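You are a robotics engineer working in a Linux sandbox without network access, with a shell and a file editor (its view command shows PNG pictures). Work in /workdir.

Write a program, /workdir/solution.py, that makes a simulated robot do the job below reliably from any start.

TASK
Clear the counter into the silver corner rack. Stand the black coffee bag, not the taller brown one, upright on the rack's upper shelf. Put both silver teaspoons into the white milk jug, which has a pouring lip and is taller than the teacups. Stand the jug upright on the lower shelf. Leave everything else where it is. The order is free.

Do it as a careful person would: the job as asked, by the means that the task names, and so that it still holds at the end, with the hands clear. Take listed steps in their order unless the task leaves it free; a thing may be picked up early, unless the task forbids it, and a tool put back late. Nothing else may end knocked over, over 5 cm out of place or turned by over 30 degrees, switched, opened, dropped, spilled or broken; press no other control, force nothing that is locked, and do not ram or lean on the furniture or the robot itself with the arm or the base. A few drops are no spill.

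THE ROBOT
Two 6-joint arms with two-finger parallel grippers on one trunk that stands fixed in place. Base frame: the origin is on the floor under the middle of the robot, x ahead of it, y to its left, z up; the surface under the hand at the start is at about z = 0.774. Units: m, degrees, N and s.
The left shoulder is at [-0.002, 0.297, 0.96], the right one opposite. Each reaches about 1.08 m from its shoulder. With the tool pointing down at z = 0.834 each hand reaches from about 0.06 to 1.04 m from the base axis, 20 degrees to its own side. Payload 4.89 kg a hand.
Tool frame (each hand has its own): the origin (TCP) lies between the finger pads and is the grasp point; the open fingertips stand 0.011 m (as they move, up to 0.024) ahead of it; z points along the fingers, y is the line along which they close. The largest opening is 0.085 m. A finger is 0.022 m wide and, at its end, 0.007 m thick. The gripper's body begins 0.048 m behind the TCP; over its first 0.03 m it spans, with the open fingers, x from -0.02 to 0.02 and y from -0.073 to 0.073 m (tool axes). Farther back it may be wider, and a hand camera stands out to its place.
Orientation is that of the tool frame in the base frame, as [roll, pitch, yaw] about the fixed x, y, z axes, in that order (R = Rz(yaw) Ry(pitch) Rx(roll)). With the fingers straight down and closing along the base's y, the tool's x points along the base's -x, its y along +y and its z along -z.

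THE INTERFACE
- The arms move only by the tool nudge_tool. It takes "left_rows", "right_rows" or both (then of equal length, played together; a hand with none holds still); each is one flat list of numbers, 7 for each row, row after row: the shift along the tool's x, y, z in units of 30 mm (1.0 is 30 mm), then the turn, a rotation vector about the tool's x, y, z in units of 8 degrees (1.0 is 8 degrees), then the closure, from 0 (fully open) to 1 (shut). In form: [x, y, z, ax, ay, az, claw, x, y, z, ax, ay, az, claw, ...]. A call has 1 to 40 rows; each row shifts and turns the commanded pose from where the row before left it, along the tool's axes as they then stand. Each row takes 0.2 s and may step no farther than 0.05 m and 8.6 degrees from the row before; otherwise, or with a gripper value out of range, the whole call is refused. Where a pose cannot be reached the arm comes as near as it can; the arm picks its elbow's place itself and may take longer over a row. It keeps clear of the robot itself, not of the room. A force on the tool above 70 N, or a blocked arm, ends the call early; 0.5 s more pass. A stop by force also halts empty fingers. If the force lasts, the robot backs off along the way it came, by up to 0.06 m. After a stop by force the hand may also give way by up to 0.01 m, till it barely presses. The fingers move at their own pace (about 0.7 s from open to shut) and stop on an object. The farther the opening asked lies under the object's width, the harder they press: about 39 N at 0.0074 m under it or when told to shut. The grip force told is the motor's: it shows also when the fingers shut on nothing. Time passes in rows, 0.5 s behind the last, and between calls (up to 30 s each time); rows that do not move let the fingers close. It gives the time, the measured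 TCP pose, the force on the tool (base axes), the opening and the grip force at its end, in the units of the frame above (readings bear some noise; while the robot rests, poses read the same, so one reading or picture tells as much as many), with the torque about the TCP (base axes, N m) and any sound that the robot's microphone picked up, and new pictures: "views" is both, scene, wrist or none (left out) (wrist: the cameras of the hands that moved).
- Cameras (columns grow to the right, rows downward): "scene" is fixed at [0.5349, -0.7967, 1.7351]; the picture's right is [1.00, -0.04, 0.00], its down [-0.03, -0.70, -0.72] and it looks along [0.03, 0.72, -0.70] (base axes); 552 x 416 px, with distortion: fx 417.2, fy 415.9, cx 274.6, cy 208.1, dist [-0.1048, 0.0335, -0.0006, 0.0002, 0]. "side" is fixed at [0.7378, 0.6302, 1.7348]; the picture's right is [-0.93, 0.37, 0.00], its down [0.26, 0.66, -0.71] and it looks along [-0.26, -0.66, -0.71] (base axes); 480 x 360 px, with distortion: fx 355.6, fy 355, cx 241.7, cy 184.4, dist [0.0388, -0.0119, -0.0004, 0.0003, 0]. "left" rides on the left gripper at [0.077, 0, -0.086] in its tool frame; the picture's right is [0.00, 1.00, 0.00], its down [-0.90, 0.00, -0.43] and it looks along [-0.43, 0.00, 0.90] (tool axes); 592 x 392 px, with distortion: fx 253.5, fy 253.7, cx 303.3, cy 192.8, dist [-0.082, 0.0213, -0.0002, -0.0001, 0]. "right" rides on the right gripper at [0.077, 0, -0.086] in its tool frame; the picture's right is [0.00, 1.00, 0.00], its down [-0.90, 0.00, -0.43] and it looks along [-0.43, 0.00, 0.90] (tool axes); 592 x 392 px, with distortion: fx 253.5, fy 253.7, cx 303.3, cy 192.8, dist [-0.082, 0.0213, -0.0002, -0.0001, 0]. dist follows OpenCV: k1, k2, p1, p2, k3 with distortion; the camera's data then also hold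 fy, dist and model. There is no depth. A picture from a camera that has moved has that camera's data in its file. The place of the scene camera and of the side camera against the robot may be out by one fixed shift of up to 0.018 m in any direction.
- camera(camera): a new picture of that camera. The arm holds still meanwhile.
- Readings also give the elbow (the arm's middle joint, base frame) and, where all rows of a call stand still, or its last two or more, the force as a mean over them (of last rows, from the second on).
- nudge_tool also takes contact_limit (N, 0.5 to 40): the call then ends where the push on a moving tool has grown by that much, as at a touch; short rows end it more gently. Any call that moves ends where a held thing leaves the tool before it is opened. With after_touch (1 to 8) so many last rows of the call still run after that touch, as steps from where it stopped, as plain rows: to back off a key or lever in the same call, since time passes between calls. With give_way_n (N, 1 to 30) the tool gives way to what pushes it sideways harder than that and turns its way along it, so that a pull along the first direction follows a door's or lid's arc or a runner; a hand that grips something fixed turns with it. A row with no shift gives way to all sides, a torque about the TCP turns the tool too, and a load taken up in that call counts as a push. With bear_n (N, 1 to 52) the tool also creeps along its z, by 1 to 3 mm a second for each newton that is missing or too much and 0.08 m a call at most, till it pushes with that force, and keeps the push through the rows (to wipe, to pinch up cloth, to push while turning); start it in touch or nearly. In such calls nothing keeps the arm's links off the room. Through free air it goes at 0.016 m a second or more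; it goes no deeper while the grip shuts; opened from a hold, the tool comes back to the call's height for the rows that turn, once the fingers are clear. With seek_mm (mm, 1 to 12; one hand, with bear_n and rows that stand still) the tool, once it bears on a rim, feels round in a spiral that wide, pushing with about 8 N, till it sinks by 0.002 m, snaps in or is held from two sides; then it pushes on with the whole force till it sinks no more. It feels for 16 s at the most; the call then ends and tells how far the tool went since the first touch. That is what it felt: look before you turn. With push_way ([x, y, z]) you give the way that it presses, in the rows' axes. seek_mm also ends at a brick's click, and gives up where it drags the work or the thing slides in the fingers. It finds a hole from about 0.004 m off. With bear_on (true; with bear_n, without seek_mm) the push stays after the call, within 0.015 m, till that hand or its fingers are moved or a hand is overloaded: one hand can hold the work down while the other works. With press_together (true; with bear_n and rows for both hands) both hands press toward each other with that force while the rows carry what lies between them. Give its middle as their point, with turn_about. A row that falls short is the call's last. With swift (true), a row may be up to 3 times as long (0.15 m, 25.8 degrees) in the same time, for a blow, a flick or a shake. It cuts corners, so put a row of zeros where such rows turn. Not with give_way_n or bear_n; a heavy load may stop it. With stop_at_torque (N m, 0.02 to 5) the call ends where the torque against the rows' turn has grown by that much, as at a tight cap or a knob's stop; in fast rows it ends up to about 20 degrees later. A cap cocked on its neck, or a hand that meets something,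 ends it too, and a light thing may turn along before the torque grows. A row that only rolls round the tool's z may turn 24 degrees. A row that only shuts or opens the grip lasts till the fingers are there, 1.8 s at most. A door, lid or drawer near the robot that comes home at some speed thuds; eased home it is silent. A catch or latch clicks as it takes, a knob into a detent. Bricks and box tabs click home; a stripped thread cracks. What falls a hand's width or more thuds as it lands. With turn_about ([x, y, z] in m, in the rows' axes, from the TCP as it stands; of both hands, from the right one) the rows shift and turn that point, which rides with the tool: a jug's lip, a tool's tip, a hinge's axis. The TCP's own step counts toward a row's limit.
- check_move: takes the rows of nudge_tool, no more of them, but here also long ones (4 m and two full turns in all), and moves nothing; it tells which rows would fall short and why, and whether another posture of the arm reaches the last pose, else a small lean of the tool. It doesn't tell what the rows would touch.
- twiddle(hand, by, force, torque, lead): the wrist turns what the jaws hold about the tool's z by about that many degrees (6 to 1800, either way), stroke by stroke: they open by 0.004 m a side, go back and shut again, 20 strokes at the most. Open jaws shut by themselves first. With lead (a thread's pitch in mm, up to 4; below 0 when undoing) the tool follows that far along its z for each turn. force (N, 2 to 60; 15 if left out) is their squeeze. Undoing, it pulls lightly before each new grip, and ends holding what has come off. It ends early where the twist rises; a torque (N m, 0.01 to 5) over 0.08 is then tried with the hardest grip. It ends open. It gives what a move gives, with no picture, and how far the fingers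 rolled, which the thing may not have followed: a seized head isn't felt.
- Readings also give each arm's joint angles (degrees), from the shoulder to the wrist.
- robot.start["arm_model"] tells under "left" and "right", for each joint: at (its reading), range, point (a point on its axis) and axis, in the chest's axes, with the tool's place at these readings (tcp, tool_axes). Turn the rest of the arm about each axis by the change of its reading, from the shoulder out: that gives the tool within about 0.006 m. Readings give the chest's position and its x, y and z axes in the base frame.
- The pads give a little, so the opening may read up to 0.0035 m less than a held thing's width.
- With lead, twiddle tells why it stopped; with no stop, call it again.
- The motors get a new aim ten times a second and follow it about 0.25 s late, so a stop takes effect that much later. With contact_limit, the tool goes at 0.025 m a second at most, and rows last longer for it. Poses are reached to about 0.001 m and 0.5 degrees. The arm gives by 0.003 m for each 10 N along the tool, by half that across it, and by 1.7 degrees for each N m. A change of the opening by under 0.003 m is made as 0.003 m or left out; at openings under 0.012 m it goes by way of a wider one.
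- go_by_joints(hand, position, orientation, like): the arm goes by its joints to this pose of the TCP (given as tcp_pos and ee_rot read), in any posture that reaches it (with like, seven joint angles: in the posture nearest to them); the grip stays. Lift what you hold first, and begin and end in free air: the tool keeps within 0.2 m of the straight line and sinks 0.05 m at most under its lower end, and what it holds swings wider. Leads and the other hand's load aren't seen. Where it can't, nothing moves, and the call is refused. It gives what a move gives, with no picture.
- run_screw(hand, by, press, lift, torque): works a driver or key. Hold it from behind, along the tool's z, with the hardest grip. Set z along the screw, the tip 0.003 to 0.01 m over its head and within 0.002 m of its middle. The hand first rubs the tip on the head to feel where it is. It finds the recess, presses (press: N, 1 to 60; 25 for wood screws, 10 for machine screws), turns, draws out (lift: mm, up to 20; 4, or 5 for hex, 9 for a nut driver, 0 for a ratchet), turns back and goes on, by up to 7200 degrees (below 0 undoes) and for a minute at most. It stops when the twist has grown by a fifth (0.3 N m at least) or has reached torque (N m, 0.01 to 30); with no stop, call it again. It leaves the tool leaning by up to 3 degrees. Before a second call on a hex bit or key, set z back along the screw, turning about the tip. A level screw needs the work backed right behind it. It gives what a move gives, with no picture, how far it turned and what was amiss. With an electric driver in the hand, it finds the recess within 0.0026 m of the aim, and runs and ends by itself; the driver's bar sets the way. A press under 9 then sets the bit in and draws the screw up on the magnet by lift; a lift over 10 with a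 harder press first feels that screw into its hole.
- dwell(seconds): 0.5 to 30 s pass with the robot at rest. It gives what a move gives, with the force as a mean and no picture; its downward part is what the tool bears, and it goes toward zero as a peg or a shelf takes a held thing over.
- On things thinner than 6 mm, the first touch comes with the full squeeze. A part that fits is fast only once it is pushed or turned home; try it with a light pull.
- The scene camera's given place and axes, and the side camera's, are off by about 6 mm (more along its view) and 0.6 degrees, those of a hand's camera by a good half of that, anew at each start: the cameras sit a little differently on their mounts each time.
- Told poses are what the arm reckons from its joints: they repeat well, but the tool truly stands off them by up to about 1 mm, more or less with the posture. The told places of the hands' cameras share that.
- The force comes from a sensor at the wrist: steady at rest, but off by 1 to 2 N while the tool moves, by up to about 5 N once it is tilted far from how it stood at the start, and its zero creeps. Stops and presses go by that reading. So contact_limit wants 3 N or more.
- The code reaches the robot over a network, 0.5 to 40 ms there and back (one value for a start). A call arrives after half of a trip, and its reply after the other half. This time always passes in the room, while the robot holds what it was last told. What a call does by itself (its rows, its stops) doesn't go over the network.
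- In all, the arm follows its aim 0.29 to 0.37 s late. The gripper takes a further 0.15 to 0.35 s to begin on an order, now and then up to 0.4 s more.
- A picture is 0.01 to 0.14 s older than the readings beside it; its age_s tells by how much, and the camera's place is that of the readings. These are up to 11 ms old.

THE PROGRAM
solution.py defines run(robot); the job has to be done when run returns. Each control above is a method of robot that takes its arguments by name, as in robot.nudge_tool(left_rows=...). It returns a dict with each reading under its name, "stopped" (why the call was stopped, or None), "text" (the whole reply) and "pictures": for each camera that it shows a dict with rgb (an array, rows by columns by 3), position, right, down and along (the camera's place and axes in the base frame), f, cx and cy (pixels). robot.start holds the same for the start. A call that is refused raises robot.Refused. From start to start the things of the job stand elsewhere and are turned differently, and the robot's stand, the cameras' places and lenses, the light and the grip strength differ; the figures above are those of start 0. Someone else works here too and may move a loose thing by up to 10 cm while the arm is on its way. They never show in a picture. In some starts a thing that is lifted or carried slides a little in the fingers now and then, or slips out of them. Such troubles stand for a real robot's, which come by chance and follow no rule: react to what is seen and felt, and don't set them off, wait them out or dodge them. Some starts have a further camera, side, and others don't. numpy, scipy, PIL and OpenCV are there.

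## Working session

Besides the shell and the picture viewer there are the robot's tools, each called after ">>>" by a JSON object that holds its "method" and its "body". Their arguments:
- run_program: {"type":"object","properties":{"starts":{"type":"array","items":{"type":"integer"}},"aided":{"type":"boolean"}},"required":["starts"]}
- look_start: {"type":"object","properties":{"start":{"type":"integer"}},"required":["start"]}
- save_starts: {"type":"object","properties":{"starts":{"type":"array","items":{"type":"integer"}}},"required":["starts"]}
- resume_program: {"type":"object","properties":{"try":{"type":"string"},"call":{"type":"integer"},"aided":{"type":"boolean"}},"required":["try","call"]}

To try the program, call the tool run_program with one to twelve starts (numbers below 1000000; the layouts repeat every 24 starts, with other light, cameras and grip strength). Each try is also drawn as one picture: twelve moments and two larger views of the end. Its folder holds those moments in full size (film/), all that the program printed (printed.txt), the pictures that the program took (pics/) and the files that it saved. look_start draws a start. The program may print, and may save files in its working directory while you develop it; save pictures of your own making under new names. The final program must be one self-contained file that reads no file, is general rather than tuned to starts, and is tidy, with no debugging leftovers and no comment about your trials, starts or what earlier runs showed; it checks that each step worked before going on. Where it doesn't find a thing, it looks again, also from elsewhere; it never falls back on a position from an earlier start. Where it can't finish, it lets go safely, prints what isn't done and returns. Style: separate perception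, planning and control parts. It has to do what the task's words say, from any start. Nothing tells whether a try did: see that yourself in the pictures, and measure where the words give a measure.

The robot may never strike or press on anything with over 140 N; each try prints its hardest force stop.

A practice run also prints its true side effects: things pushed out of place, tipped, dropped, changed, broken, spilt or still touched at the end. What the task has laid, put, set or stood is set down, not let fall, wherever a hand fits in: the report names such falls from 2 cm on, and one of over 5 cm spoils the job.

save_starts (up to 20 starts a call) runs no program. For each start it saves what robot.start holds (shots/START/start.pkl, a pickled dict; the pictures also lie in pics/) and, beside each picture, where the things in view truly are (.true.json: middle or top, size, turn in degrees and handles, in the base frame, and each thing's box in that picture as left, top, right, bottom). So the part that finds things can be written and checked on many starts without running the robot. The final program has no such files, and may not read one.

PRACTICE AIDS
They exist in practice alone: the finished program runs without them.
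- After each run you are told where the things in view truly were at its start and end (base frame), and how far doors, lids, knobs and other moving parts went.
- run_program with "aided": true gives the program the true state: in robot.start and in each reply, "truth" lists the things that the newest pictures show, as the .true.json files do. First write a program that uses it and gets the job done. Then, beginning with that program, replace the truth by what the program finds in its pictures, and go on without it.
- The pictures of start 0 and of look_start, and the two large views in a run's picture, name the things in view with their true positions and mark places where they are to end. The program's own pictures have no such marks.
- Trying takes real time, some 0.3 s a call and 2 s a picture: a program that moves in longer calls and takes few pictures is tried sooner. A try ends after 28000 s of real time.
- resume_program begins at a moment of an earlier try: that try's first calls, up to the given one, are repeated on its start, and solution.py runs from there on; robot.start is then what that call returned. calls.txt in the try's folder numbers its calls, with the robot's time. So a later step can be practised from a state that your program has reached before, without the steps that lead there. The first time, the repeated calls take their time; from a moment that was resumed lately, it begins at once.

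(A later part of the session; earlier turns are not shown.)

>>> {"method": "run_program", "body": {"starts": [1,2,3,5,6,7], "aided": true}}

```text
start 1: the program ran to its end; ended at 311 s after 153 calls; force stops 1, the hardest at 113 N; side effects: none; picture: runs/008_start1/film.png
truly, at the start (base frame, m): coffee bag middle [0.941, -0.308, 0.88], turned -92.0 degrees; corner rack upper shelf top [0.86, -0.013, 1.028], turned -92.0 degrees; teaspoon middle [0.357, 0.114, 0.772], turned -117.0 degrees; milk jug middle [0.589, 0.114, 0.814], turned -49.0 degrees; teaspoon middle [0.475, 0.428, 0.772], turned 65.0 degrees; corner rack lower shelf top [0.86, -0.013, 0.778], turned -92.0 degrees
truly, at the end (base frame, m): coffee bag middle [0.958, -0.309, 0.878]; corner rack upper shelf top [0.86, -0.013, 1.028], turned -92.0 degrees; teaspoon middle [0.842, -0.011, 0.853], turned -112.0 degrees; milk jug middle [0.858, -0.026, 0.828], turned 14.0 degrees; teaspoon middle [0.845, -0.023, 0.848], turned -114.0 degrees
truly, parts that move: kitchen scale tare button slides from 0 (shut) to 2 (open) mm: -0 at the start, -0 to -0 on the way, -0 at the end
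88, 0.145, 0.772], 'size': [0.14, 0.029, 0.014], 'yaw': -112.0, 'tilt': 18, 'foot_top_z': [0.76, 0.783], 'handles': [[0.296, 0.163, 0.772]]}
teaspoon plan right 7.2 via
   lifted 0.0068 0.0 25.3 dF [ 0.  -0.6  0. ] stopped in row 9 (right hand): the held thing left the tool; the commanded pose is now the measured one
      lifted off mm [ 16.  28. -70.] yaw -105.0 -112 tilt 5 0
   LOST {'name': 'teaspoon', 'centre': [0.304, 0.173, 0.772], 'size': [0.14, 0.029, 0.014], 'yaw': -105.0, 'tilt': 5, 'foot_top_z': [0.763, 0.78], 'handles': [[0.309, 0.191, 0.771]]}
teaspoon plan right 7.2 via
   lifted 0.0068 0.0068 31.0 dF [ 0.5  0.3 -1.7] 
      lifted off mm [ 0. -1. -0.] yaw -105.0 -105 tilt 3 0
   carried 0.0068 
      carried off mm [-2.  1.  0.] yaw 90.0 90 tilt 3 0
   down dz 0.0001 True
      left off mm [-1.  2.  0.] yaw 90.0 90 tilt 3 0
teaspoon plan right 5.0 final
   lifted 0.0075 0.0075 31.9 dF [-0.1 -0.2 -0.2] 
      lifted off mm [-1.  0. -0.] yaw 90.0 90 tilt 3 0
   carried 0.0 stopped in row 9 (right hand): the held thing left the tool; the commanded pose is now the measured one
      carried off mm [-25. -11. -99.] yaw 119.0 102 tilt 13 31
   LOST {'name': 'teaspoon', 'centre': [0.409, 0.158, 0.772], 'size': [0.14, 0.029, 0.014], 'yaw': 119.0, 'tilt': 13, 'foot_top_z': [0.761, 0.782], 'handles': [[0.418, 0.142, 0.772]]}
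teaspoon plan right 5.0 final
   lifted 0.0075 0.0075 31.3 dF [-0.3  0.5 -1. ] 
      lifted off mm [ 0.  1. -0.] yaw 117.0 119 tilt 13 0
   carried 0.0075 
      carried off mm [-1.  1. -0.] yaw 150.0 -175 tilt 87 86
   down dz 0.0021 True
      left off mm [14.  6. -1.] yaw -172.0 -169 tilt 74 86
teaspoon plan right 6.9 final
   lifted 0.0075 0.0075 31.4 dF [-0.2  0.1 -0.6] 
      lifted off mm [0. 0. 0.] yaw 65.0 65 tilt 2 0
   carried 0.0075 
      carried off mm [0. 1. 0.] yaw -169.0 -173 tilt 87 86
  257.6 right over p [0.5622, 0.1256, 0.8992] F [0.1, -1.7, -1.0] [0.13, -0.31, 0.27] open 0.0075 31.7 stopped in row 20 (right hand): the force on the tool changed by as much as was asked; the commanded pose now lies on the row's line, as far along as the tool got 
   down dz 0.0271 True
      left off mm [ 7. -2. -5.] yaw -178.0 -169 tilt 65 86
milk jug plan right 6.8 final
   lifted 0.0696 0.0696 31.7 dF [ 0.3 -1.  -3.4] 
      lifted off mm [-1.  1. -0.] yaw -48.0 -49 tilt 1 0
   carried 0.0676 
      carried off mm [-2. -1. -4.] yaw 14.0 13 tilt 1 0
   down dz 0.0041 True
      left off mm [-2.  0. -0.] yaw 14.0 13 tilt 0 0

start 2: the program ran to its end; ended at 286 s after 123 calls; force stops 0; side effects: none; picture: runs/008_start2/film.png
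truly, at the start (base frame, m): coffee bag middle [0.864, -0.322, 0.894], turned -80.0 degrees; corner rack upper shelf top [0.918, 0.123, 1.042], turned -92.0 degrees; teaspoon middle [0.339, 0.056, 0.785], turned 150.0 degrees; milk jug middle [0.6, 0.27, 0.828], turned -159.0 degrees; teaspoon middle [0.334, 0.278, 0.785], turned 100.0 degrees; corner rack lower shelf top [0.918, 0.123, 0.792], turned -92.0 degrees
truly, at the end (base frame, m): coffee bag middle [0.934, 0.14, 1.156]; corner rack upper shelf top [0.918, 0.123, 1.042], turned -92.0 degrees; teaspoon middle [0.895, 0.091, 0.86], turned 107.0 degrees; milk jug middle [0.9, 0.125, 0.842], turned 88.0 degrees; teaspoon middle [0.902, 0.095, 0.862], turned 64.0 degrees; corner rack lower shelf top [0.918, 0.123, 0.792], turned -92.0 degrees
truly, parts that move: kitchen scale tare button slides from 0 (shut) to 2 (open) mm: -0 at the start, -0 to -0 on the way, -0 at the end
black coffee bag plan right 4.8 via
   lifted 0.0017 0.0017 23.6 dF [-0.1 -0.5 -2.8] 
      lifted off mm (bag frame) [ 12.  -7. -11.] y [-47. -47.  22.  23.] top 0.231
   carried 0.0017 
      carried off mm (bag frame) [ 14.  -3. -18.] y [-42. -35.  32.  37.] top 0.224
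   down dz 0.0189 True
      down off mm (bag frame) [ 22.  -3. -21.] y [-45. -44.  28.  30.] top 0.22
      left off mm (bag frame) [30. 16. -3.] y [-46. -44.  53.  53.] top 0.228
black coffee bag plan left 4.8 final
   lifted 0.0017 0.0013 22.5 dF [ 0.9  0.8 -2.9] 
      lifted off mm (bag frame) [ 11.  -5. -14.] y [-47. -39.  27.  34.] top 0.225
   carried 0.0017 
      carried off mm (bag frame) [ 16.  -5. -13.] y [-49. -38.  25.  35.] top 0.224
   down dz 0.0140 True
      down off mm (bag frame) [ 16.   3. -12.] y [-54. -21.  14.  51.] top 0.219
      left off mm (bag frame) [ 5. 23. -2.] y [-50. -24.  46.  72.] top 0.229
teaspoon plan right 5.1 final
   lifted 0.004 0.0027 23.4 dF [  2.2  -2.  -14. ] 
      lifted off mm [ 75. -23.   2.] yaw 160.0 150 tilt 49 1
   carried 0.0027 
      carried off mm [-3. 18. 77.] yaw -76.0 -161 tilt 97 86
   down dz 0.0008 True
      left off mm [-4. 10. -4.] yaw -110.0 -159 tilt 103 86
teaspoon plan right 5.1 final
   lifted 0.0076 0.0076 29.7 dF [ 0.4  0.2 -1.4] 
      lifted off mm [ 0.  0. -0.] yaw 100.0 100 tilt 0 0
   carried 0.0076 
      carried off mm [1. 0. 1.] yaw -167.0 -161 tilt 86 86
  183.4 right over p [0.6039, 0.2724, 0.9184] F [2.9, 1.4, -2.9] [0.14, -0.12, 0.04] open 0.0076 28.7 stopped in row 19 (right hand): the force on the tool changed by as much as was asked; the commanded pose now lies on the row's line, as far along as the tool got 
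   down dz 0.0314 True
      left off mm [ 7.  4. -6.] yaw 178.0 -159 tilt 65 86
milk jug plan left 6.4 via
   lifted 0.0605 0.0605 28.4 dF [ -5.3  -7.  -31.8] 
      lifted off mm [-13.  -9.  -5.] yaw -163.0 -159 tilt 1 1
   carried 0.0605 
      carried off mm [-11.  12.  -5.] yaw 116.0 120 tilt 1 0
   down dz 0.0054 True
      left off mm [-10.  11.  -1.] yaw 116.0 120 tilt 0 0
milk jug plan right 5.2 final
   lifted 0.0695 0.0695 28.8 dF [-0.2  0.3 -3.1] 
      lifted off mm [-0.  0. -0.] yaw 116.0 116 tilt 1 0
   carried 0.0695 
      carried off mm [0. 0. 0.] yaw 88.0 88 tilt 0 0
   down dz -0.0002 True
      left off mm [-0.  0. -0.] yaw 88.0 88 tilt 0 0

start 3: the program ran to its end; ended at 299 s after 133 calls; force stops 0; side effects: coffee bag black tipped; picture: runs/008_start3/film.png
truly, at the start (base frame, m): coffee bag middle [0.821, -0.385, 0.888], turned 131.0 degrees; corner rack upper shelf top [0.89, -0.121, 1.036], turned -94.0 degrees; teaspoon middle [0.434, -0.046, 0.779], turned 151.0 degrees; milk jug middle [0.639, -0.021, 0.822], turned -94.0 degrees; teaspoon middle [0.405, 0.069, 0.779], turned 14.0 degrees; corner rack lower shelf top [0.89, -0.121, 0.786], turned -94.0 degrees
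truly, at the end (base frame, m): coffee bag middle [0.877, -0.22, 1.095]; corner rack upper shelf top [0.89, -0.121, 1.036], turned -94.0 degrees; teaspoon middle [0.831, -0.148, 0.862], turned 36.0 degrees; milk jug middle [0.87, -0.129, 0.836], turned 24.0 degrees; teaspoon middle [0.872, -0.141, 0.861], turned 130.0 degrees; corner rack lower shelf top [0.89, -0.121, 0.786], turned -94.0 degrees
n right 3.1 via
   lifted 0.0016 0.0019 23.4 dF [ 1.  -0.1 -3.5] 
      lifted off mm (bag frame) [ 1. -6. -6.] y [-45. -45.  27.  28.] top 0.229
   carried 0.0024 
      carried off mm (bag frame) [-1. -6. -6.] y [-46. -42.  26.  29.] top 0.231
   down dz 0.0078 True
      down off mm (bag frame) [ 6. -6. -6.] y [-48. -42.  24.  29.] top 0.229
      left off mm (bag frame) [ 2. 16. -3.] y [-47. -40.  53.  59.] top 0.227
black coffee bag plan right 2.9 final
   lifted 0.0016 0.0016 22.9 dF [ 0.2 -0.3 -2.8] 
      lifted off mm (bag frame) [ -6. -10.  -5.] y [-52. -44.  16.  26.] top 0.234
   carried 0.0011 
      carried off mm (bag frame) [-11. -10.  -4.] y [-58. -41.   4.  28.] top 0.236
   down dz -0.0065 True
      down off mm (bag frame) [-17. -10.   4.] y [-53. -43.   1.  27.] top 0.244
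      left off mm (bag frame) [31. 68. 39.] y [ -7.  57.  62. 120.] top 0.275
teaspoon plan right 5.1 final
   lifted 0.0076 0.0 22.7 dF [-1.3 -0.2 -0.6] stopped in row 8 (right hand): the held thing left the tool; the commanded pose is now the measured one
      lifted off mm [  7.  -4. -71.] yaw 152.0 151 tilt 3 0
   LOST {'name': 'teaspoon', 'centre': [0.441, -0.051, 0.779], 'size': [0.14, 0.029, 0.014], 'yaw': 152.0, 'tilt': 0, 'foot_top_z': [0.772, 0.786], 'handles': [[0.458, -0.06, 0.779]]}
teaspoon plan left 5.1 final
   lifted 0.0 0.0 23.9 dF [ 0.5  0.  -0.5] 
      lifted off mm [-60.  36. -71.] yaw 152.0 152 tilt 0 0
   LOST {'name': 'teaspoon', 'centre': [0.381, -0.015, 0.779], 'size': [0.14, 0.029, 0.014], 'yaw': 152.0, 'tilt': 0, 'foot_top_z': [0.772, 0.786], 'handles': [[0.399, -0.024, 0.779]]}
teaspoon plan right 5.1 final
   lifted 0.0076 0.0076 29.3 dF [ 0.5  0.3 -1.9] 
      lifted off mm [ 0. -0.  0.] yaw 152.0 152 tilt 0 0
   carried 0.0076 
      carried off mm [-0.  1.  3.] yaw -84.0 -92 tilt 88 86
   down dz -0.0005 True
      left off mm [ 2. 20. -1.] yaw -92.0 -94 tilt 74 86
teaspoon plan left 5.1 final
   lifted 0.0076 0.0076 28.7 dF [ 0.8 -0.1 -1.1] 
      lifted off mm [-0. -1. -0.] yaw 14.0 14 tilt 0 0
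   carried 0.0073 
      carried off mm [-2. -2.  7.] yaw 21.0 45 tilt 90 86
   down dz -0.0030 True
      left off mm [-12. -14.   0.] yaw 16.0 46 tilt 78 86
milk jug plan left 5.5 final
   lifted 0.0697 0.0683 24.3 dF [-1.1 -0.4 -3. ] 
      lifted off mm [-0.  1. -3.] yaw -96.0 -94 tilt 0 0
   carried 0.068 
      carried off mm [-1. -0. -4.] yaw 24.0 26 tilt 0 0
   down dz 0.0030 True
      left off mm [ 0. -1. -0.] yaw 24.0 26 tilt 0 0

start 5: the program ran to its end; ended at 405 s after 173 calls; force stops 0; side effects: coffee bag black tipped; picture: runs/008_start5/film.png
truly, at the start (base frame, m): coffee bag middle [0.819, -0.393, 0.889], turned -64.0 degrees; corner rack upper shelf top [0.899, -0.107, 1.037], turned -95.0 degrees; teaspoon middle [0.37, -0.098, 0.781], turned 60.0 degrees; milk jug middle [0.517, -0.043, 0.823], turned -159.0 degrees; teaspoon middle [0.488, 0.248, 0.781], turned 178.0 degrees; corner rack lower shelf top [0.899, -0.107, 0.787], turned -95.0 degrees
truly, at the end (base frame, m): coffee bag middle [0.694, -0.339, 0.816]; corner rack upper shelf top [0.899, -0.107, 1.037], turned -95.0 degrees; teaspoon middle [0.877, -0.13, 0.861], turned 147.0 degrees; milk jug middle [0.877, -0.132, 0.837], turned -35.0 degrees; teaspoon middle [0.871, -0.132, 0.86], turned 136.0 degrees; corner rack lower shelf top [0.899, -0.107, 0.787], turned -95.0 degrees
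truly, parts that move: kitchen scale tare button slides from 0 (shut) to 2 (open) mm: -0 at the start, -0 to -0 on the way, -0 at the end
097
      left off mm (bag frame) [  17. -112.  -74.] y [-231. -230.   10.   12.] top 0.084
black coffee bag plan right 3.7 via
   lifted 0.0 0.0 32.7 dF [ 0.3  0.7 -0.6] 
      lifted off mm (bag frame) [   1.    1. -144.] y [-118. -117.  125.  125.] top 0.014
   carried 0.0 
      carried off mm (bag frame) [  17. -113. -143.] y [-231. -231.   10.   12.] top 0.015
   down dz -0.0120 False
      down off mm (bag frame) [  17. -113.  -61.] y [-232. -231.    9.   12.] top 0.096
      left off mm (bag frame) [  17. -112.  -74.] y [-231. -230.   10.   12.] top 0.084
black coffee bag plan right 3.7 via
   lifted 0.0 0.0 32.2 dF [ 0.3  0.5 -0.3] 
      lifted off mm (bag frame) [   1.    1. -143.] y [-119. -117.  124.  124.] top 0.015
   carried 0.0 
      carried off mm (bag frame) [  15. -112. -144.] y [-231. -230.   10.   13.] top 0.014
   down dz -0.0116 False
      down off mm (bag frame) [  17. -112.  -62.] y [-231. -230.   10.   13.] top 0.096
      left off mm (bag frame) [  17. -112.  -74.] y [-231. -230.   10.   12.] top 0.084
teaspoon plan right 7.0 via
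   lifted 0.0 0.0 33.2 dF [-0.6  0.3  0. ] 
      lifted off mm [ 57.  11. -70.] yaw 58.0 60 tilt 0 0
   LOST {'name': 'teaspoon', 'centre': [0.427, -0.087, 0.781], 'size': [0.14, 0.029, 0.014], 'yaw': 58.0, 'tilt': 0, 'foot_top_z': [0.774, 0.788], 'handles': [[0.417, -0.104, 0.78]]}
teaspoon plan left 7.7 final
   lifted 0.0075 0.0075 40.8 dF [-0.7 -0.2  0. ] 
      lifted off mm [ 0. -0.  0.] yaw 57.0 58 tilt 1 0
   carried 0.0075 
      carried off mm [ 0.  0. -0.] yaw 25.0 37 tilt 86 86
   down dz 0.0024 True
      left off mm [-13.  -7.  -1.] yaw 27.0 41 tilt 73 86
teaspoon plan left 5.0 final
   lifted 0.0075 0.0075 40.7 dF [ 0.2 -0.3  0. ] 
      lifted off mm [1. 0. 0.] yaw 178.0 178 tilt 0 0
   carried 0.0075 
      carried off mm [-0.  1. -0.] yaw 26.0 30 tilt 86 86
  348.0 left over p [0.5475, -0.0287, 0.9078] F [0.8, -0.3, 0.1] [-0.08, 0.07, -0.09] open 0.0075 40.6 stopped in row 20 (left hand): the force on the tool changed by as much as was asked; the commanded pose now lies on the row's line, as far along as the tool got 
   down dz 0.0271 True
      left off mm [-11.  -4.  -1.] yaw 23.0 31 tilt 72 86
milk jug plan left 5.4 final
   lifted 0.0699 0.0699 41.2 dF [ 0.3  0.1 -3.7] 
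      lifted off mm [-0. -0. -0.] yaw -159.0 -159 tilt 0 0
   carried 0.0699 
      carried off mm [1. 0. 0.] yaw -35.0 -35 tilt 0 0
   down dz 0.0001 True
      left off mm [-0.  1. -0.] yaw -35.0 -35 tilt 0 0

start 6: the program ran to its end; ended at 184 s after 82 calls; force stops 0; side effects: milk jug is still touched; picture: runs/008_start6/film.png
truly, at the start (base frame, m): coffee bag middle [0.833, -0.299, 0.881], turned 7.0 degrees; corner rack upper shelf top [0.853, 0.032, 1.029], turned -86.0 degrees; teaspoon middle [0.365, -0.139, 0.773], turned -155.0 degrees; milk jug middle [0.525, 0.043, 0.815], turned -15.0 degrees; teaspoon middle [0.366, 0.34, 0.773], turned 144.0 degrees; corner rack lower shelf top [0.853, 0.032, 0.779], turned -86.0 degrees
truly, at the end (base frame, m): coffee bag middle [0.853, 0.061, 1.143]; corner rack upper shelf top [0.853, 0.032, 1.029], turned -86.0 degrees; teaspoon middle [0.527, 0.054, 0.912], turned -162.0 degrees; milk jug middle [0.525, 0.043, 0.885], turned -15.0 degrees; teaspoon middle [0.498, 0.032, 0.91], turned 54.0 degrees; corner rack lower shelf top [0.853, 0.032, 0.779], turned -86.0 degrees; saucer middle [0.621, -0.146, 0.776], turned -86.0 degrees; sponge middle [0.537, 0.297, 0.782], turned -11.0 degrees; corner rack middle [0.832, 0.009, 0.941], turned -86.0 degrees; teacup middle [0.771, 0.318, 0.796], turned -101.0 degrees; ramekin middle [0.557, 0.439, 0.788], turned -86.0 degrees; saucer middle [0.592, -0.337, 0.776], turned -46.0 degrees
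truly, parts that move: kitchen scale tare button slides from 0 (shut) to 2 (open) mm: -0 at the start, -0 to -0 on the way, -0 at the end
black coffee bag plan right 3.1 final
   lifted 0.0012 0.0015 31.4 dF [ 0.4  0.4 -3.2] 
      lifted off mm (bag frame) [ -2.  -5. -10.] y [-47. -38.  28.  36.] top 0.229
   carried 0.0015 
      carried off mm (bag frame) [ -0.  -3. -10.] y [-43. -34.  32.  41.] top 0.228
   down dz 0.0063 True
      down off mm (bag frame) [13. -2. -5.] y [-42. -35.  29.  36.] top 0.233
      left off mm (bag frame) [16. 24. -2.] y [-41. -33.  57.  68.] top 0.228
teaspoon plan right 5.0 final
   lifted 0.0077 0.0077 36.9 dF [ 0.2 -0.3 -1.1] 
      lifted off mm [ 0. -1. -0.] yaw -156.0 -155 tilt 0 0
   carried 0.0077 
      carried off mm [ 1. -0. -0.] yaw -179.0 -172 tilt 86 86
   down dz 0.0023 True
      left off mm [16.  3. -1.] yaw -169.0 -165 tilt 74 86
teaspoon plan left 5.0 final
   lifted 0.0077 0.0077 37.2 dF [-0.6  0.3 -1.3] 
      lifted off mm [-0. -0. -0.] yaw 144.0 144 tilt 0 0
   carried 0.0077 
      carried off mm [ 0. -1.  0.] yaw 51.0 59 tilt 86 86
  143.4 left over p [0.5163, 0.0591, 0.9083] F [2.0, 0.0, 0.0] [-0.14, 0.27, -0.19] open 0.0077 36.9 stopped in row 19 (left hand): the force on the tool changed by as much as was asked; the commanded pose now lies on the row's line, as far along as the tool got 
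   down dz 0.0348 True
      left off mm [ -9. -14.   0.] yaw 51.0 55 tilt 75 86
milk jug plan right 6.3 via
   lifted 0.0648 0.0648 36.6 dF [-0.1 -0.1 -3.7] 
      lifted off mm [ 0.  0. -0.] yaw -15.0 -15 tilt 0 0
Traceback (most recent call last):
  File "solution.py", line 1288, in run
    d.bring(T['jug'],jug_grips(),lambda:fitting_places(d.scene,FULL_JUG,on_shelf(T['rack'].pose,'lower',JUG)))
    ~~~~~~~^^^^^^^^^^^^^^^^^^^^^^^^^^^^^^^^^^^^^^^^^^^^^^^^^^^^^^^^^^^^^^^^^^^^^^^^^^^^^^^^^^^^^^^^^^^^^^^^^^^
  File "solution.py", line 1262, in bring
    if legs is None: raise Trouble('no carry')
                     ^^^^^^^^^^^^^^^^^^^^^^^^^
<run_path>.Trouble: no carry

start 7: the program ran to its end; ended at 214 s after 95 calls; force stops 0; side effects: none; picture: runs/008_start7/film.png
truly, at the start (base frame, m): coffee bag middle [0.822, -0.268, 0.896], turned 163.0 degrees; corner rack upper shelf top [0.85, -0.021, 1.043], turned -92.0 degrees; teaspoon middle [0.384, -0.17, 0.787], turned -98.0 degrees; milk jug middle [0.571, 0.023, 0.83], turned 59.0 degrees; teaspoon middle [0.361, 0.075, 0.787], turned -127.0 degrees; corner rack lower shelf top [0.85, -0.021, 0.793], turned -92.0 degrees
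truly, at the end (base frame, m): coffee bag middle [0.834, -0.076, 1.157]; corner rack upper shelf top [0.85, -0.021, 1.043], turned -92.0 degrees; teaspoon middle [0.833, -0.06, 0.867], turned 87.0 degrees; milk jug middle [0.834, -0.02, 0.843], turned 87.0 degrees; teaspoon middle [0.83, -0.056, 0.867], turned 81.0 degrees; corner rack lower shelf top [0.85, -0.021, 0.793], turned -92.0 degrees
black coffee bag plan right 2.8 final
   lifted 0.0016 0.0016 21.5 dF [ 0.5 -0.4 -3.4] 
      lifted off mm (bag frame) [ 1. -4. -5.] y [-39. -39.  35.  36.] top 0.233
   carried 0.0016 
      carried off mm (bag frame) [10. -4. -7.] y [-42. -36.  33.  37.] top 0.232
   down dz 0.0039 True
      down off mm (bag frame) [ 6. -1. -2.] y [-37. -34.  35.  38.] top 0.233
      left off mm (bag frame) [25. 49. -2.] y [-17.  -2.  76.  91.] top 0.229
teaspoon plan left 5.0 final
   lifted 0.0074 0.0074 26.5 dF [-0.5  0.1 -1.5] 
      lifted off mm [-1. -0.  0.] yaw -98.0 -98 tilt 0 0
   carried 0.0074 
      carried off mm [-1.  0.  0.] yaw 56.0 57 tilt 86 86
   down dz 0.0011 True
      left off mm [ -9. -16.  -2.] yaw 57.0 59 tilt 72 86
teaspoon plan left 5.0 final
   lifted 0.0074 0.0074 26.7 dF [-0.3 -0.4 -1.5] 
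      lifted off mm [-1.  0. -0.] yaw -128.0 -127 tilt 0 0
   carried 0.0074 
      carried off mm [-0. -0.  1.] yaw 53.0 60 tilt 86 86
   down dz -0.0000 True
      left off mm [ -8. -13.  -2.] yaw 60.0 59 tilt 72 86
milk jug plan right 6.4 final
   lifted 0.0694 0.0694 26.7 dF [ 0.4 -0.3 -5.2] 
      lifted off mm [ 1. -0. -1.] yaw 58.0 59 tilt 0 0
   carried 0.0694 
      carried off mm [ 0.  0. -1.] yaw 87.0 88 tilt 1 1
   down dz 0.0010 True
      left off mm [ 2. -1. -0.] yaw 87.0 88 tilt 0 0
```

```bash
cd /workdir; ls dev dev/parts runs; wc -l dev/parts/*.py dev/*.py
```

```text
dev:
aid1.py
base0.py
build.sh
cam0.py
common.py
corr003.npy
dv.py
ex1.py
ex2.py
fake.py
lib.py
parts
t1.py
t10.py
t11.py
t2.py
t3.py
t4.py
t5.py
t6.py
t7.py
t8.py
t9.py

dev/parts:
10_geometry.py
20_shapes.py
25_robot.py
30_pictures.py
32_cameras.py
50_space.py
55_transfers.py
70_control.py

runs:
003_start0
004_start0
004_start3
004_start4
005_start0
005_start3
005_start4
006_start4
007_start0
008_start1
008_start2
008_start3
008_start5
008_start6
008_start7
   129 dev/parts/10_geometry.py
   133 dev/parts/20_shapes.py
   118 dev/parts/25_robot.py
   143 dev/parts/30_pictures.py
   108 dev/parts/32_cameras.py
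   212 dev/parts/50_space.py
   220 dev/parts/55_transfers.py
    84 dev/parts/70_control.py
   145 dev/aid1.py
    70 dev/base0.py
    29 dev/cam0.py
    24 dev/common.py
    31 dev/dv.py
    25 dev/ex1.py
    34 dev/ex2.py
    22 dev/fake.py
  1147 dev/lib.py
    36 dev/t1.py
    28 dev/t10.py
    14 dev/t11.py
    13 dev/t2.py
    12 dev/t3.py
    11 dev/t4.py
    10 dev/t5.py
    63 dev/t6.py
    16 dev/t7.py
    11 dev/t8.py
    13 dev/t9.py
  2901 total
```

```bash
cd /workdir; cat dev/parts/0* dev/parts/10* dev/parts/20* 2>/dev/null
```

```text
"""Clear the counter into the corner rack.

The black coffee bag is stood on the upper shelf, both teaspoons go into the
milk jug, and the jug is stood on the lower shelf.

Parts: geometry, shapes, perception, planning, control, and the job itself.
Lengths are in metres and angles in degrees; a pose is a 4 x 4 matrix.
"""
import itertools
import math
from dataclasses import dataclass, field, replace
from functools import cached_property

import cv2
import numpy as np
from scipy import ndimage
from scipy.optimize import least_squares
from scipy.spatial import ConvexHull
from scipy.spatial.transform import Rotation

# =============================================================================
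# Geometry
# =============================================================================

HANDS = ("left", "right")
UP = np.array([0.0, 0.0, 1.0])
inv = np.linalg.inv
norm = np.linalg.norm


def make_pose(axes, position):
    pose = np.eye(4)
    pose[:3, :3], pose[:3, 3] = axes, position
    return pose


def shift(x=0.0, y=0.0, z=0.0):
    return make_pose(np.eye(3), (x, y, z))


def turn(axis, degrees):
    """The turn about "x", "y" or "z" as a pose; an array of angles gives an array of poses."""
    angle = np.radians(degrees)
    i, j = {"x": (1, 2), "y": (2, 0), "z": (0, 1)}[axis]
    pose = np.zeros(np.shape(angle) + (4, 4)) + np.eye(4)
    pose[..., i, i] = pose[..., j, j] = np.cos(angle)
    pose[..., j, i] = np.sin(angle)
    pose[..., i, j] = -np.sin(angle)
    return pose


def twist(vector):
    """The pose given by a shift and a rotation vector."""
    return make_pose(cv2.Rodrigues(np.radians(vector[3:]))[0], vector[:3])


def untwist(pose):
    return np.r_[pose[:3, 3], Rotation.from_matrix(pose[:3, :3]).as_rotvec(degrees=True)]


def apply(pose, points):
    """Points of a pose's frame in the outer frame; an array of poses gives an array of point sets."""
    offset = pose[:3, 3] if pose.ndim == 2 else pose[..., None, :3, 3]
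    return np.asarray(points) @ np.swapaxes(pose[..., :3, :3], -1, -2) + offset


def unit(vectors):
    return vectors / np.maximum(norm(vectors, axis=-1, keepdims=True), 1e-12)


def wrap(degrees):
    return (degrees + 180.0) % 360.0 - 180.0


def bearing(vector):
    return math.degrees(math.atan2(vector[1], vector[0]))


def tilt(pose):
    """The angle between a pose's z axis and the vertical."""
    return math.degrees(math.acos(np.clip(pose[2, 2], -1.0, 1.0)))


def gap(a, b):
    """The distance and the angle between two poses."""
    step = untwist(inv(a) @ b)
    return norm(step[:3]), norm(step[3:])


def glide(a, b, step=0.01, angle=3.0):
    """Poses along the straight way from a to b, both included."""
    way = untwist(inv(a) @ b)
    count = max(1, math.ceil(max(norm(way[:3]) / step, norm(way[3:]) / angle)))
    return np.array([a @ twist(way * part) for part in np.linspace(0.0, 1.0, count + 1)])


def glide_through(poses, step=0.01, angle=3.0):
    legs = [glide(a, b, step, angle)[1:] for a, b in zip(poses, poses[1:])]
    return np.concatenate([[poses[0]], *legs])


def lattice(*axes):
    """All combinations of the values on the axes, as an array of points."""
    return np.stack(np.meshgrid(*axes, indexing="ij"), axis=-1)


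def span(reach, step):
    """Values from -reach to reach, with zero among them."""
    count = round(reach / step)
    return np.arange(-count, count + 1) * step


class DistanceField:
    """The distance to the filled cells of a grid."""

    def __init__(self, filled, origin, step):
        self.origin, self.step = np.asarray(origin), step
        self.last = np.array(filled.shape) - 1
        cells = ndimage.distance_transform_edt(~filled) - ndimage.distance_transform_cdt(filled) + filled
        self.values = (cells * step).astype(np.float32)

    def __call__(self, points):
        cell = (points - self.origin) / self.step
        inside = np.clip(cell, 0, self.last)
        beyond = cell - inside
        index = (inside + 0.5).astype(np.intp)
        return (self.values[index[..., 0], index[..., 1], index[..., 2]]
                + 0.7 * self.step * np.sqrt(np.einsum("...i,...i", beyond, beyond)))


# =============================================================================
# Shapes
# =============================================================================

def box(xs, ys, zs):
    return lattice(xs, ys, zs).reshape(-1, 3)


def ring(radius, z, count=24):
    angle = np.linspace(0.0, 2 * math.pi, count, endpoint=False)
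    return np.c_[radius * np.cos(angle), radius * np.sin(angle), np.full(count, z)]


def loft(sections):
    """The convex parts between each cross-section and the next."""
    return [np.vstack(pair) for pair in zip(sections, sections[1:])]


def pouch(half_width, profile):
    """A bag from its (height, back, front) profile."""
    return np.vstack([box((-half_width, half_width), (back, front), [z]) for z, back, front in profile])


@dataclass(eq=False)
class Shape:
    """A rigid thing as convex parts; its origin lies on the surface that it normally stands on."""
    name: str
    parts: list
    mouth: np.ndarray = None

    @cached_property
    def corners(self):
        return np.vstack(self.parts)

    @cached_property
    def middle(self):
        return np.array([0.0, 0.0, self.corners[:, 2].max() / 2])

    def cells(self, step, border):
        """A grid round the shape: its points, and which of them are filled."""
        low, high = self.corners.min(0) - border, self.corners.max(0) + border
        points = lattice(*(np.arange(a, b + step, step) for a, b in zip(low, high)))
        filled = np.zeros(points.shape[:3], bool)
        for part in self.parts:
            first, last = ((np.array([part.min(0), part.max(0)]) - low) / step + 0.5).astype(int)
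            region = tuple(slice(a, b + 1) for a, b in zip(first, last))
            planes = ConvexHull(part).equations
            filled[region] |= (points[region] @ planes[:, :3].T + planes[:, 3]).max(-1) < step / 2
        return points, filled

    @cached_property
    def distance(self):
        points, filled = self.cells(0.0025, 0.04)
        return DistanceField(filled, points[0, 0, 0], 0.0025)

    @cached_property
    def skin(self):
        """Points all over the surface, about a centimetre apart."""
        points, filled = self.cells(0.0025, 0.005)
        points = np.vstack([self.corners, points[filled & ~ndimage.binary_erosion(filled)]])
        return points[np.unique(np.round(points / 0.012), axis=0, return_index=True)[1]]

    def resting(self, attitude):
        """The pose in which the shape, so turned, touches z = 0 with its middle over the origin."""
        x, y, _ = apply(attitude, self.middle)
        return shift(-x, -y, -apply(attitude, self.corners)[:, 2].min()) @ attitude


def jug_shape():
    """The handle points along +x and the lip along -x."""
    belly = [(0.0265, 0.0), (0.0325, 0.010), (0.0365, 0.022), (0.0375, 0.034), (0.0365, 0.046), (0.0335, 0.060)]
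    neck = [belly[-1], (0.0300, 0.076), (0.0295, 0.088), (0.0312, 0.0975)]
    lip = np.array([(-0.0385, 0.003, 0.099), (-0.0385, -0.003, 0.099), (-0.020, 0.024, 0.0975),
                    (-0.020, -0.024, 0.0975), (-0.0295, 0.0, 0.082)])
    loop = np.array([(0.035, 0.028), (0.049, 0.032), (0.062, 0.043), (0.071, 0.056), (0.0725, 0.068),
                     (0.067, 0.080), (0.056, 0.088), (0.043, 0.089), (0.029, 0.082)])
    across = unit(np.gradient(loop, axis=0))[:, ::-1] * (1, -1)
    section = ring(1.0, 0.0, 8)
    handle = [np.c_[x + 0.0045 * a * section[:, 0], 0.007 * section[:, 1], z + 0.0045 * b * section[:, 0]]
              for (x, z), (a, b) in zip(loop, across)]
    parts = [np.vstack([ring(*level) for level in belly]), *loft([ring(*level) for level in neck])]
    mouth = ring(0.0268, 0.0965)
    return Shape("milk jug", parts + [lip] + loft(handle), mouth), Shape("jug's body", parts, mouth)


def spoon_shape():
    """The bowl points along +x."""
    stem = [(-0.070, 0.0036, 0.002), (-0.045, 0.0038, 0.0045), (-0.02, 0.0034, 0.008), (0.005, 0.0024, 0.012),
            (0.020, 0.0022, 0.013), (0.029, 0.0045, 0.011)]
    oval = ring(1.0, 0.0, 20)
    bowl = np.vstack([oval * (0.0220, 0.0145, 0.0) + (0.048, 0.0, 0.008), oval * (0.008, 0.005, 0.0) + (0.047, 0.0, 0.0)])
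    return Shape("teaspoon", [bowl] + loft([box([x], (-w, w), (z - 0.001, z + 0.001)) for x, w, z in stem]))


# The rack's frame has its origin on the counter under the middle of the shelves, with the
# straight sides towards +x (the wall) and +y.
SHELF_HEIGHTS = {"lower": 0.0135, "upper": 0.2635}
RACK_CORNER = np.array([0.105, 0.105])
RACK_RADIUS = 0.259
RIM_HEIGHT = 0.044
# The middles of the flowers that are punched into each shelf.
FLOWERS = np.array([(-110.8, 71.2), (-47.7, 57.8), (12.5, 68.3), (70.2, 68.9), (-92.2, 9.3), (-27.0, -0.1),
                    (36.1, 13.4), (78.6, -26.3), (-49.7, -47.5), (26.5, -41.7), (8.8, -92.0), (71.1, -109.4)]) / 1000


def rack_shape():
    arc = np.radians(np.linspace(183.0, 267.0, 15))
    edge = RACK_CORNER + np.vstack([(0.0, 0.0), (0.012 - RACK_RADIUS, 0.0), RACK_RADIUS * np.c_[np.cos(arc), np.sin(arc)],
                                    (0.0, 0.012 - RACK_RADIUS), (0.0, 0.0)])
    top = SHELF_HEIGHTS["upper"] + RIM_HEIGHT
    parts = [box((x - 0.008, x + 0.008), (0.104, 0.109), (0.0, top)) for x in (-0.108, 0.058)]
    parts.append(box((0.104, 0.109), (-0.098, -0.082), (0.0, top)))
    parts.append(box((-0.112, 0.062), (0.104, 0.109), (top, top + 0.05)))
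    for z in SHELF_HEIGHTS.values():
        parts.append(np.vstack([box([x], [y], (z - 0.002, z)) for x, y in edge]))
        parts += loft([np.vstack([box([x * k], [y * k], (z, z + RIM_HEIGHT)) for k in (1.0, 0.98)]) for x, y in edge])
    return Shape("corner rack", parts)


JUG, JUG_BODY = jug_shape()
FULL_JUG = Shape("milk jug", JUG.parts + loft([ring(0.026, 0.097), ring(0.034, 0.143)]))   # with room for the spoons
SPOON = spoon_shape()
RACK = rack_shape()
# A bag's printed front faces +y; its sealed top edge runs along x, above the front.
BAG_TOP = (0.0, 0.044, 0.232)
BAG = Shape("black coffee bag", [pouch(0.0592, [(0.0, -0.043, 0.029), (0.05, -0.042, 0.035), (0.097, -0.036, 0.040),
                                                (0.16, -0.002, 0.044), (0.232, 0.043, 0.045)])])
# The black bag is soft: it leans to its front when it stands, and straightens when it hangs by its top.
HANGING_BAG = Shape("black coffee bag", [pouch(0.066, [(-0.008, -0.043, 0.033), (0.09, -0.045, 0.035), (0.232, -0.006, -0.004)])])
BROWN_BAG = Shape("brown coffee bag", [pouch(0.052, [(0.0, -0.044, 0.035), (0.06, -0.046, 0.040), (0.12, -0.040, 0.043),
                                                     (0.19, -0.01, 0.045), (0.278, 0.040, 0.044)])])
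```

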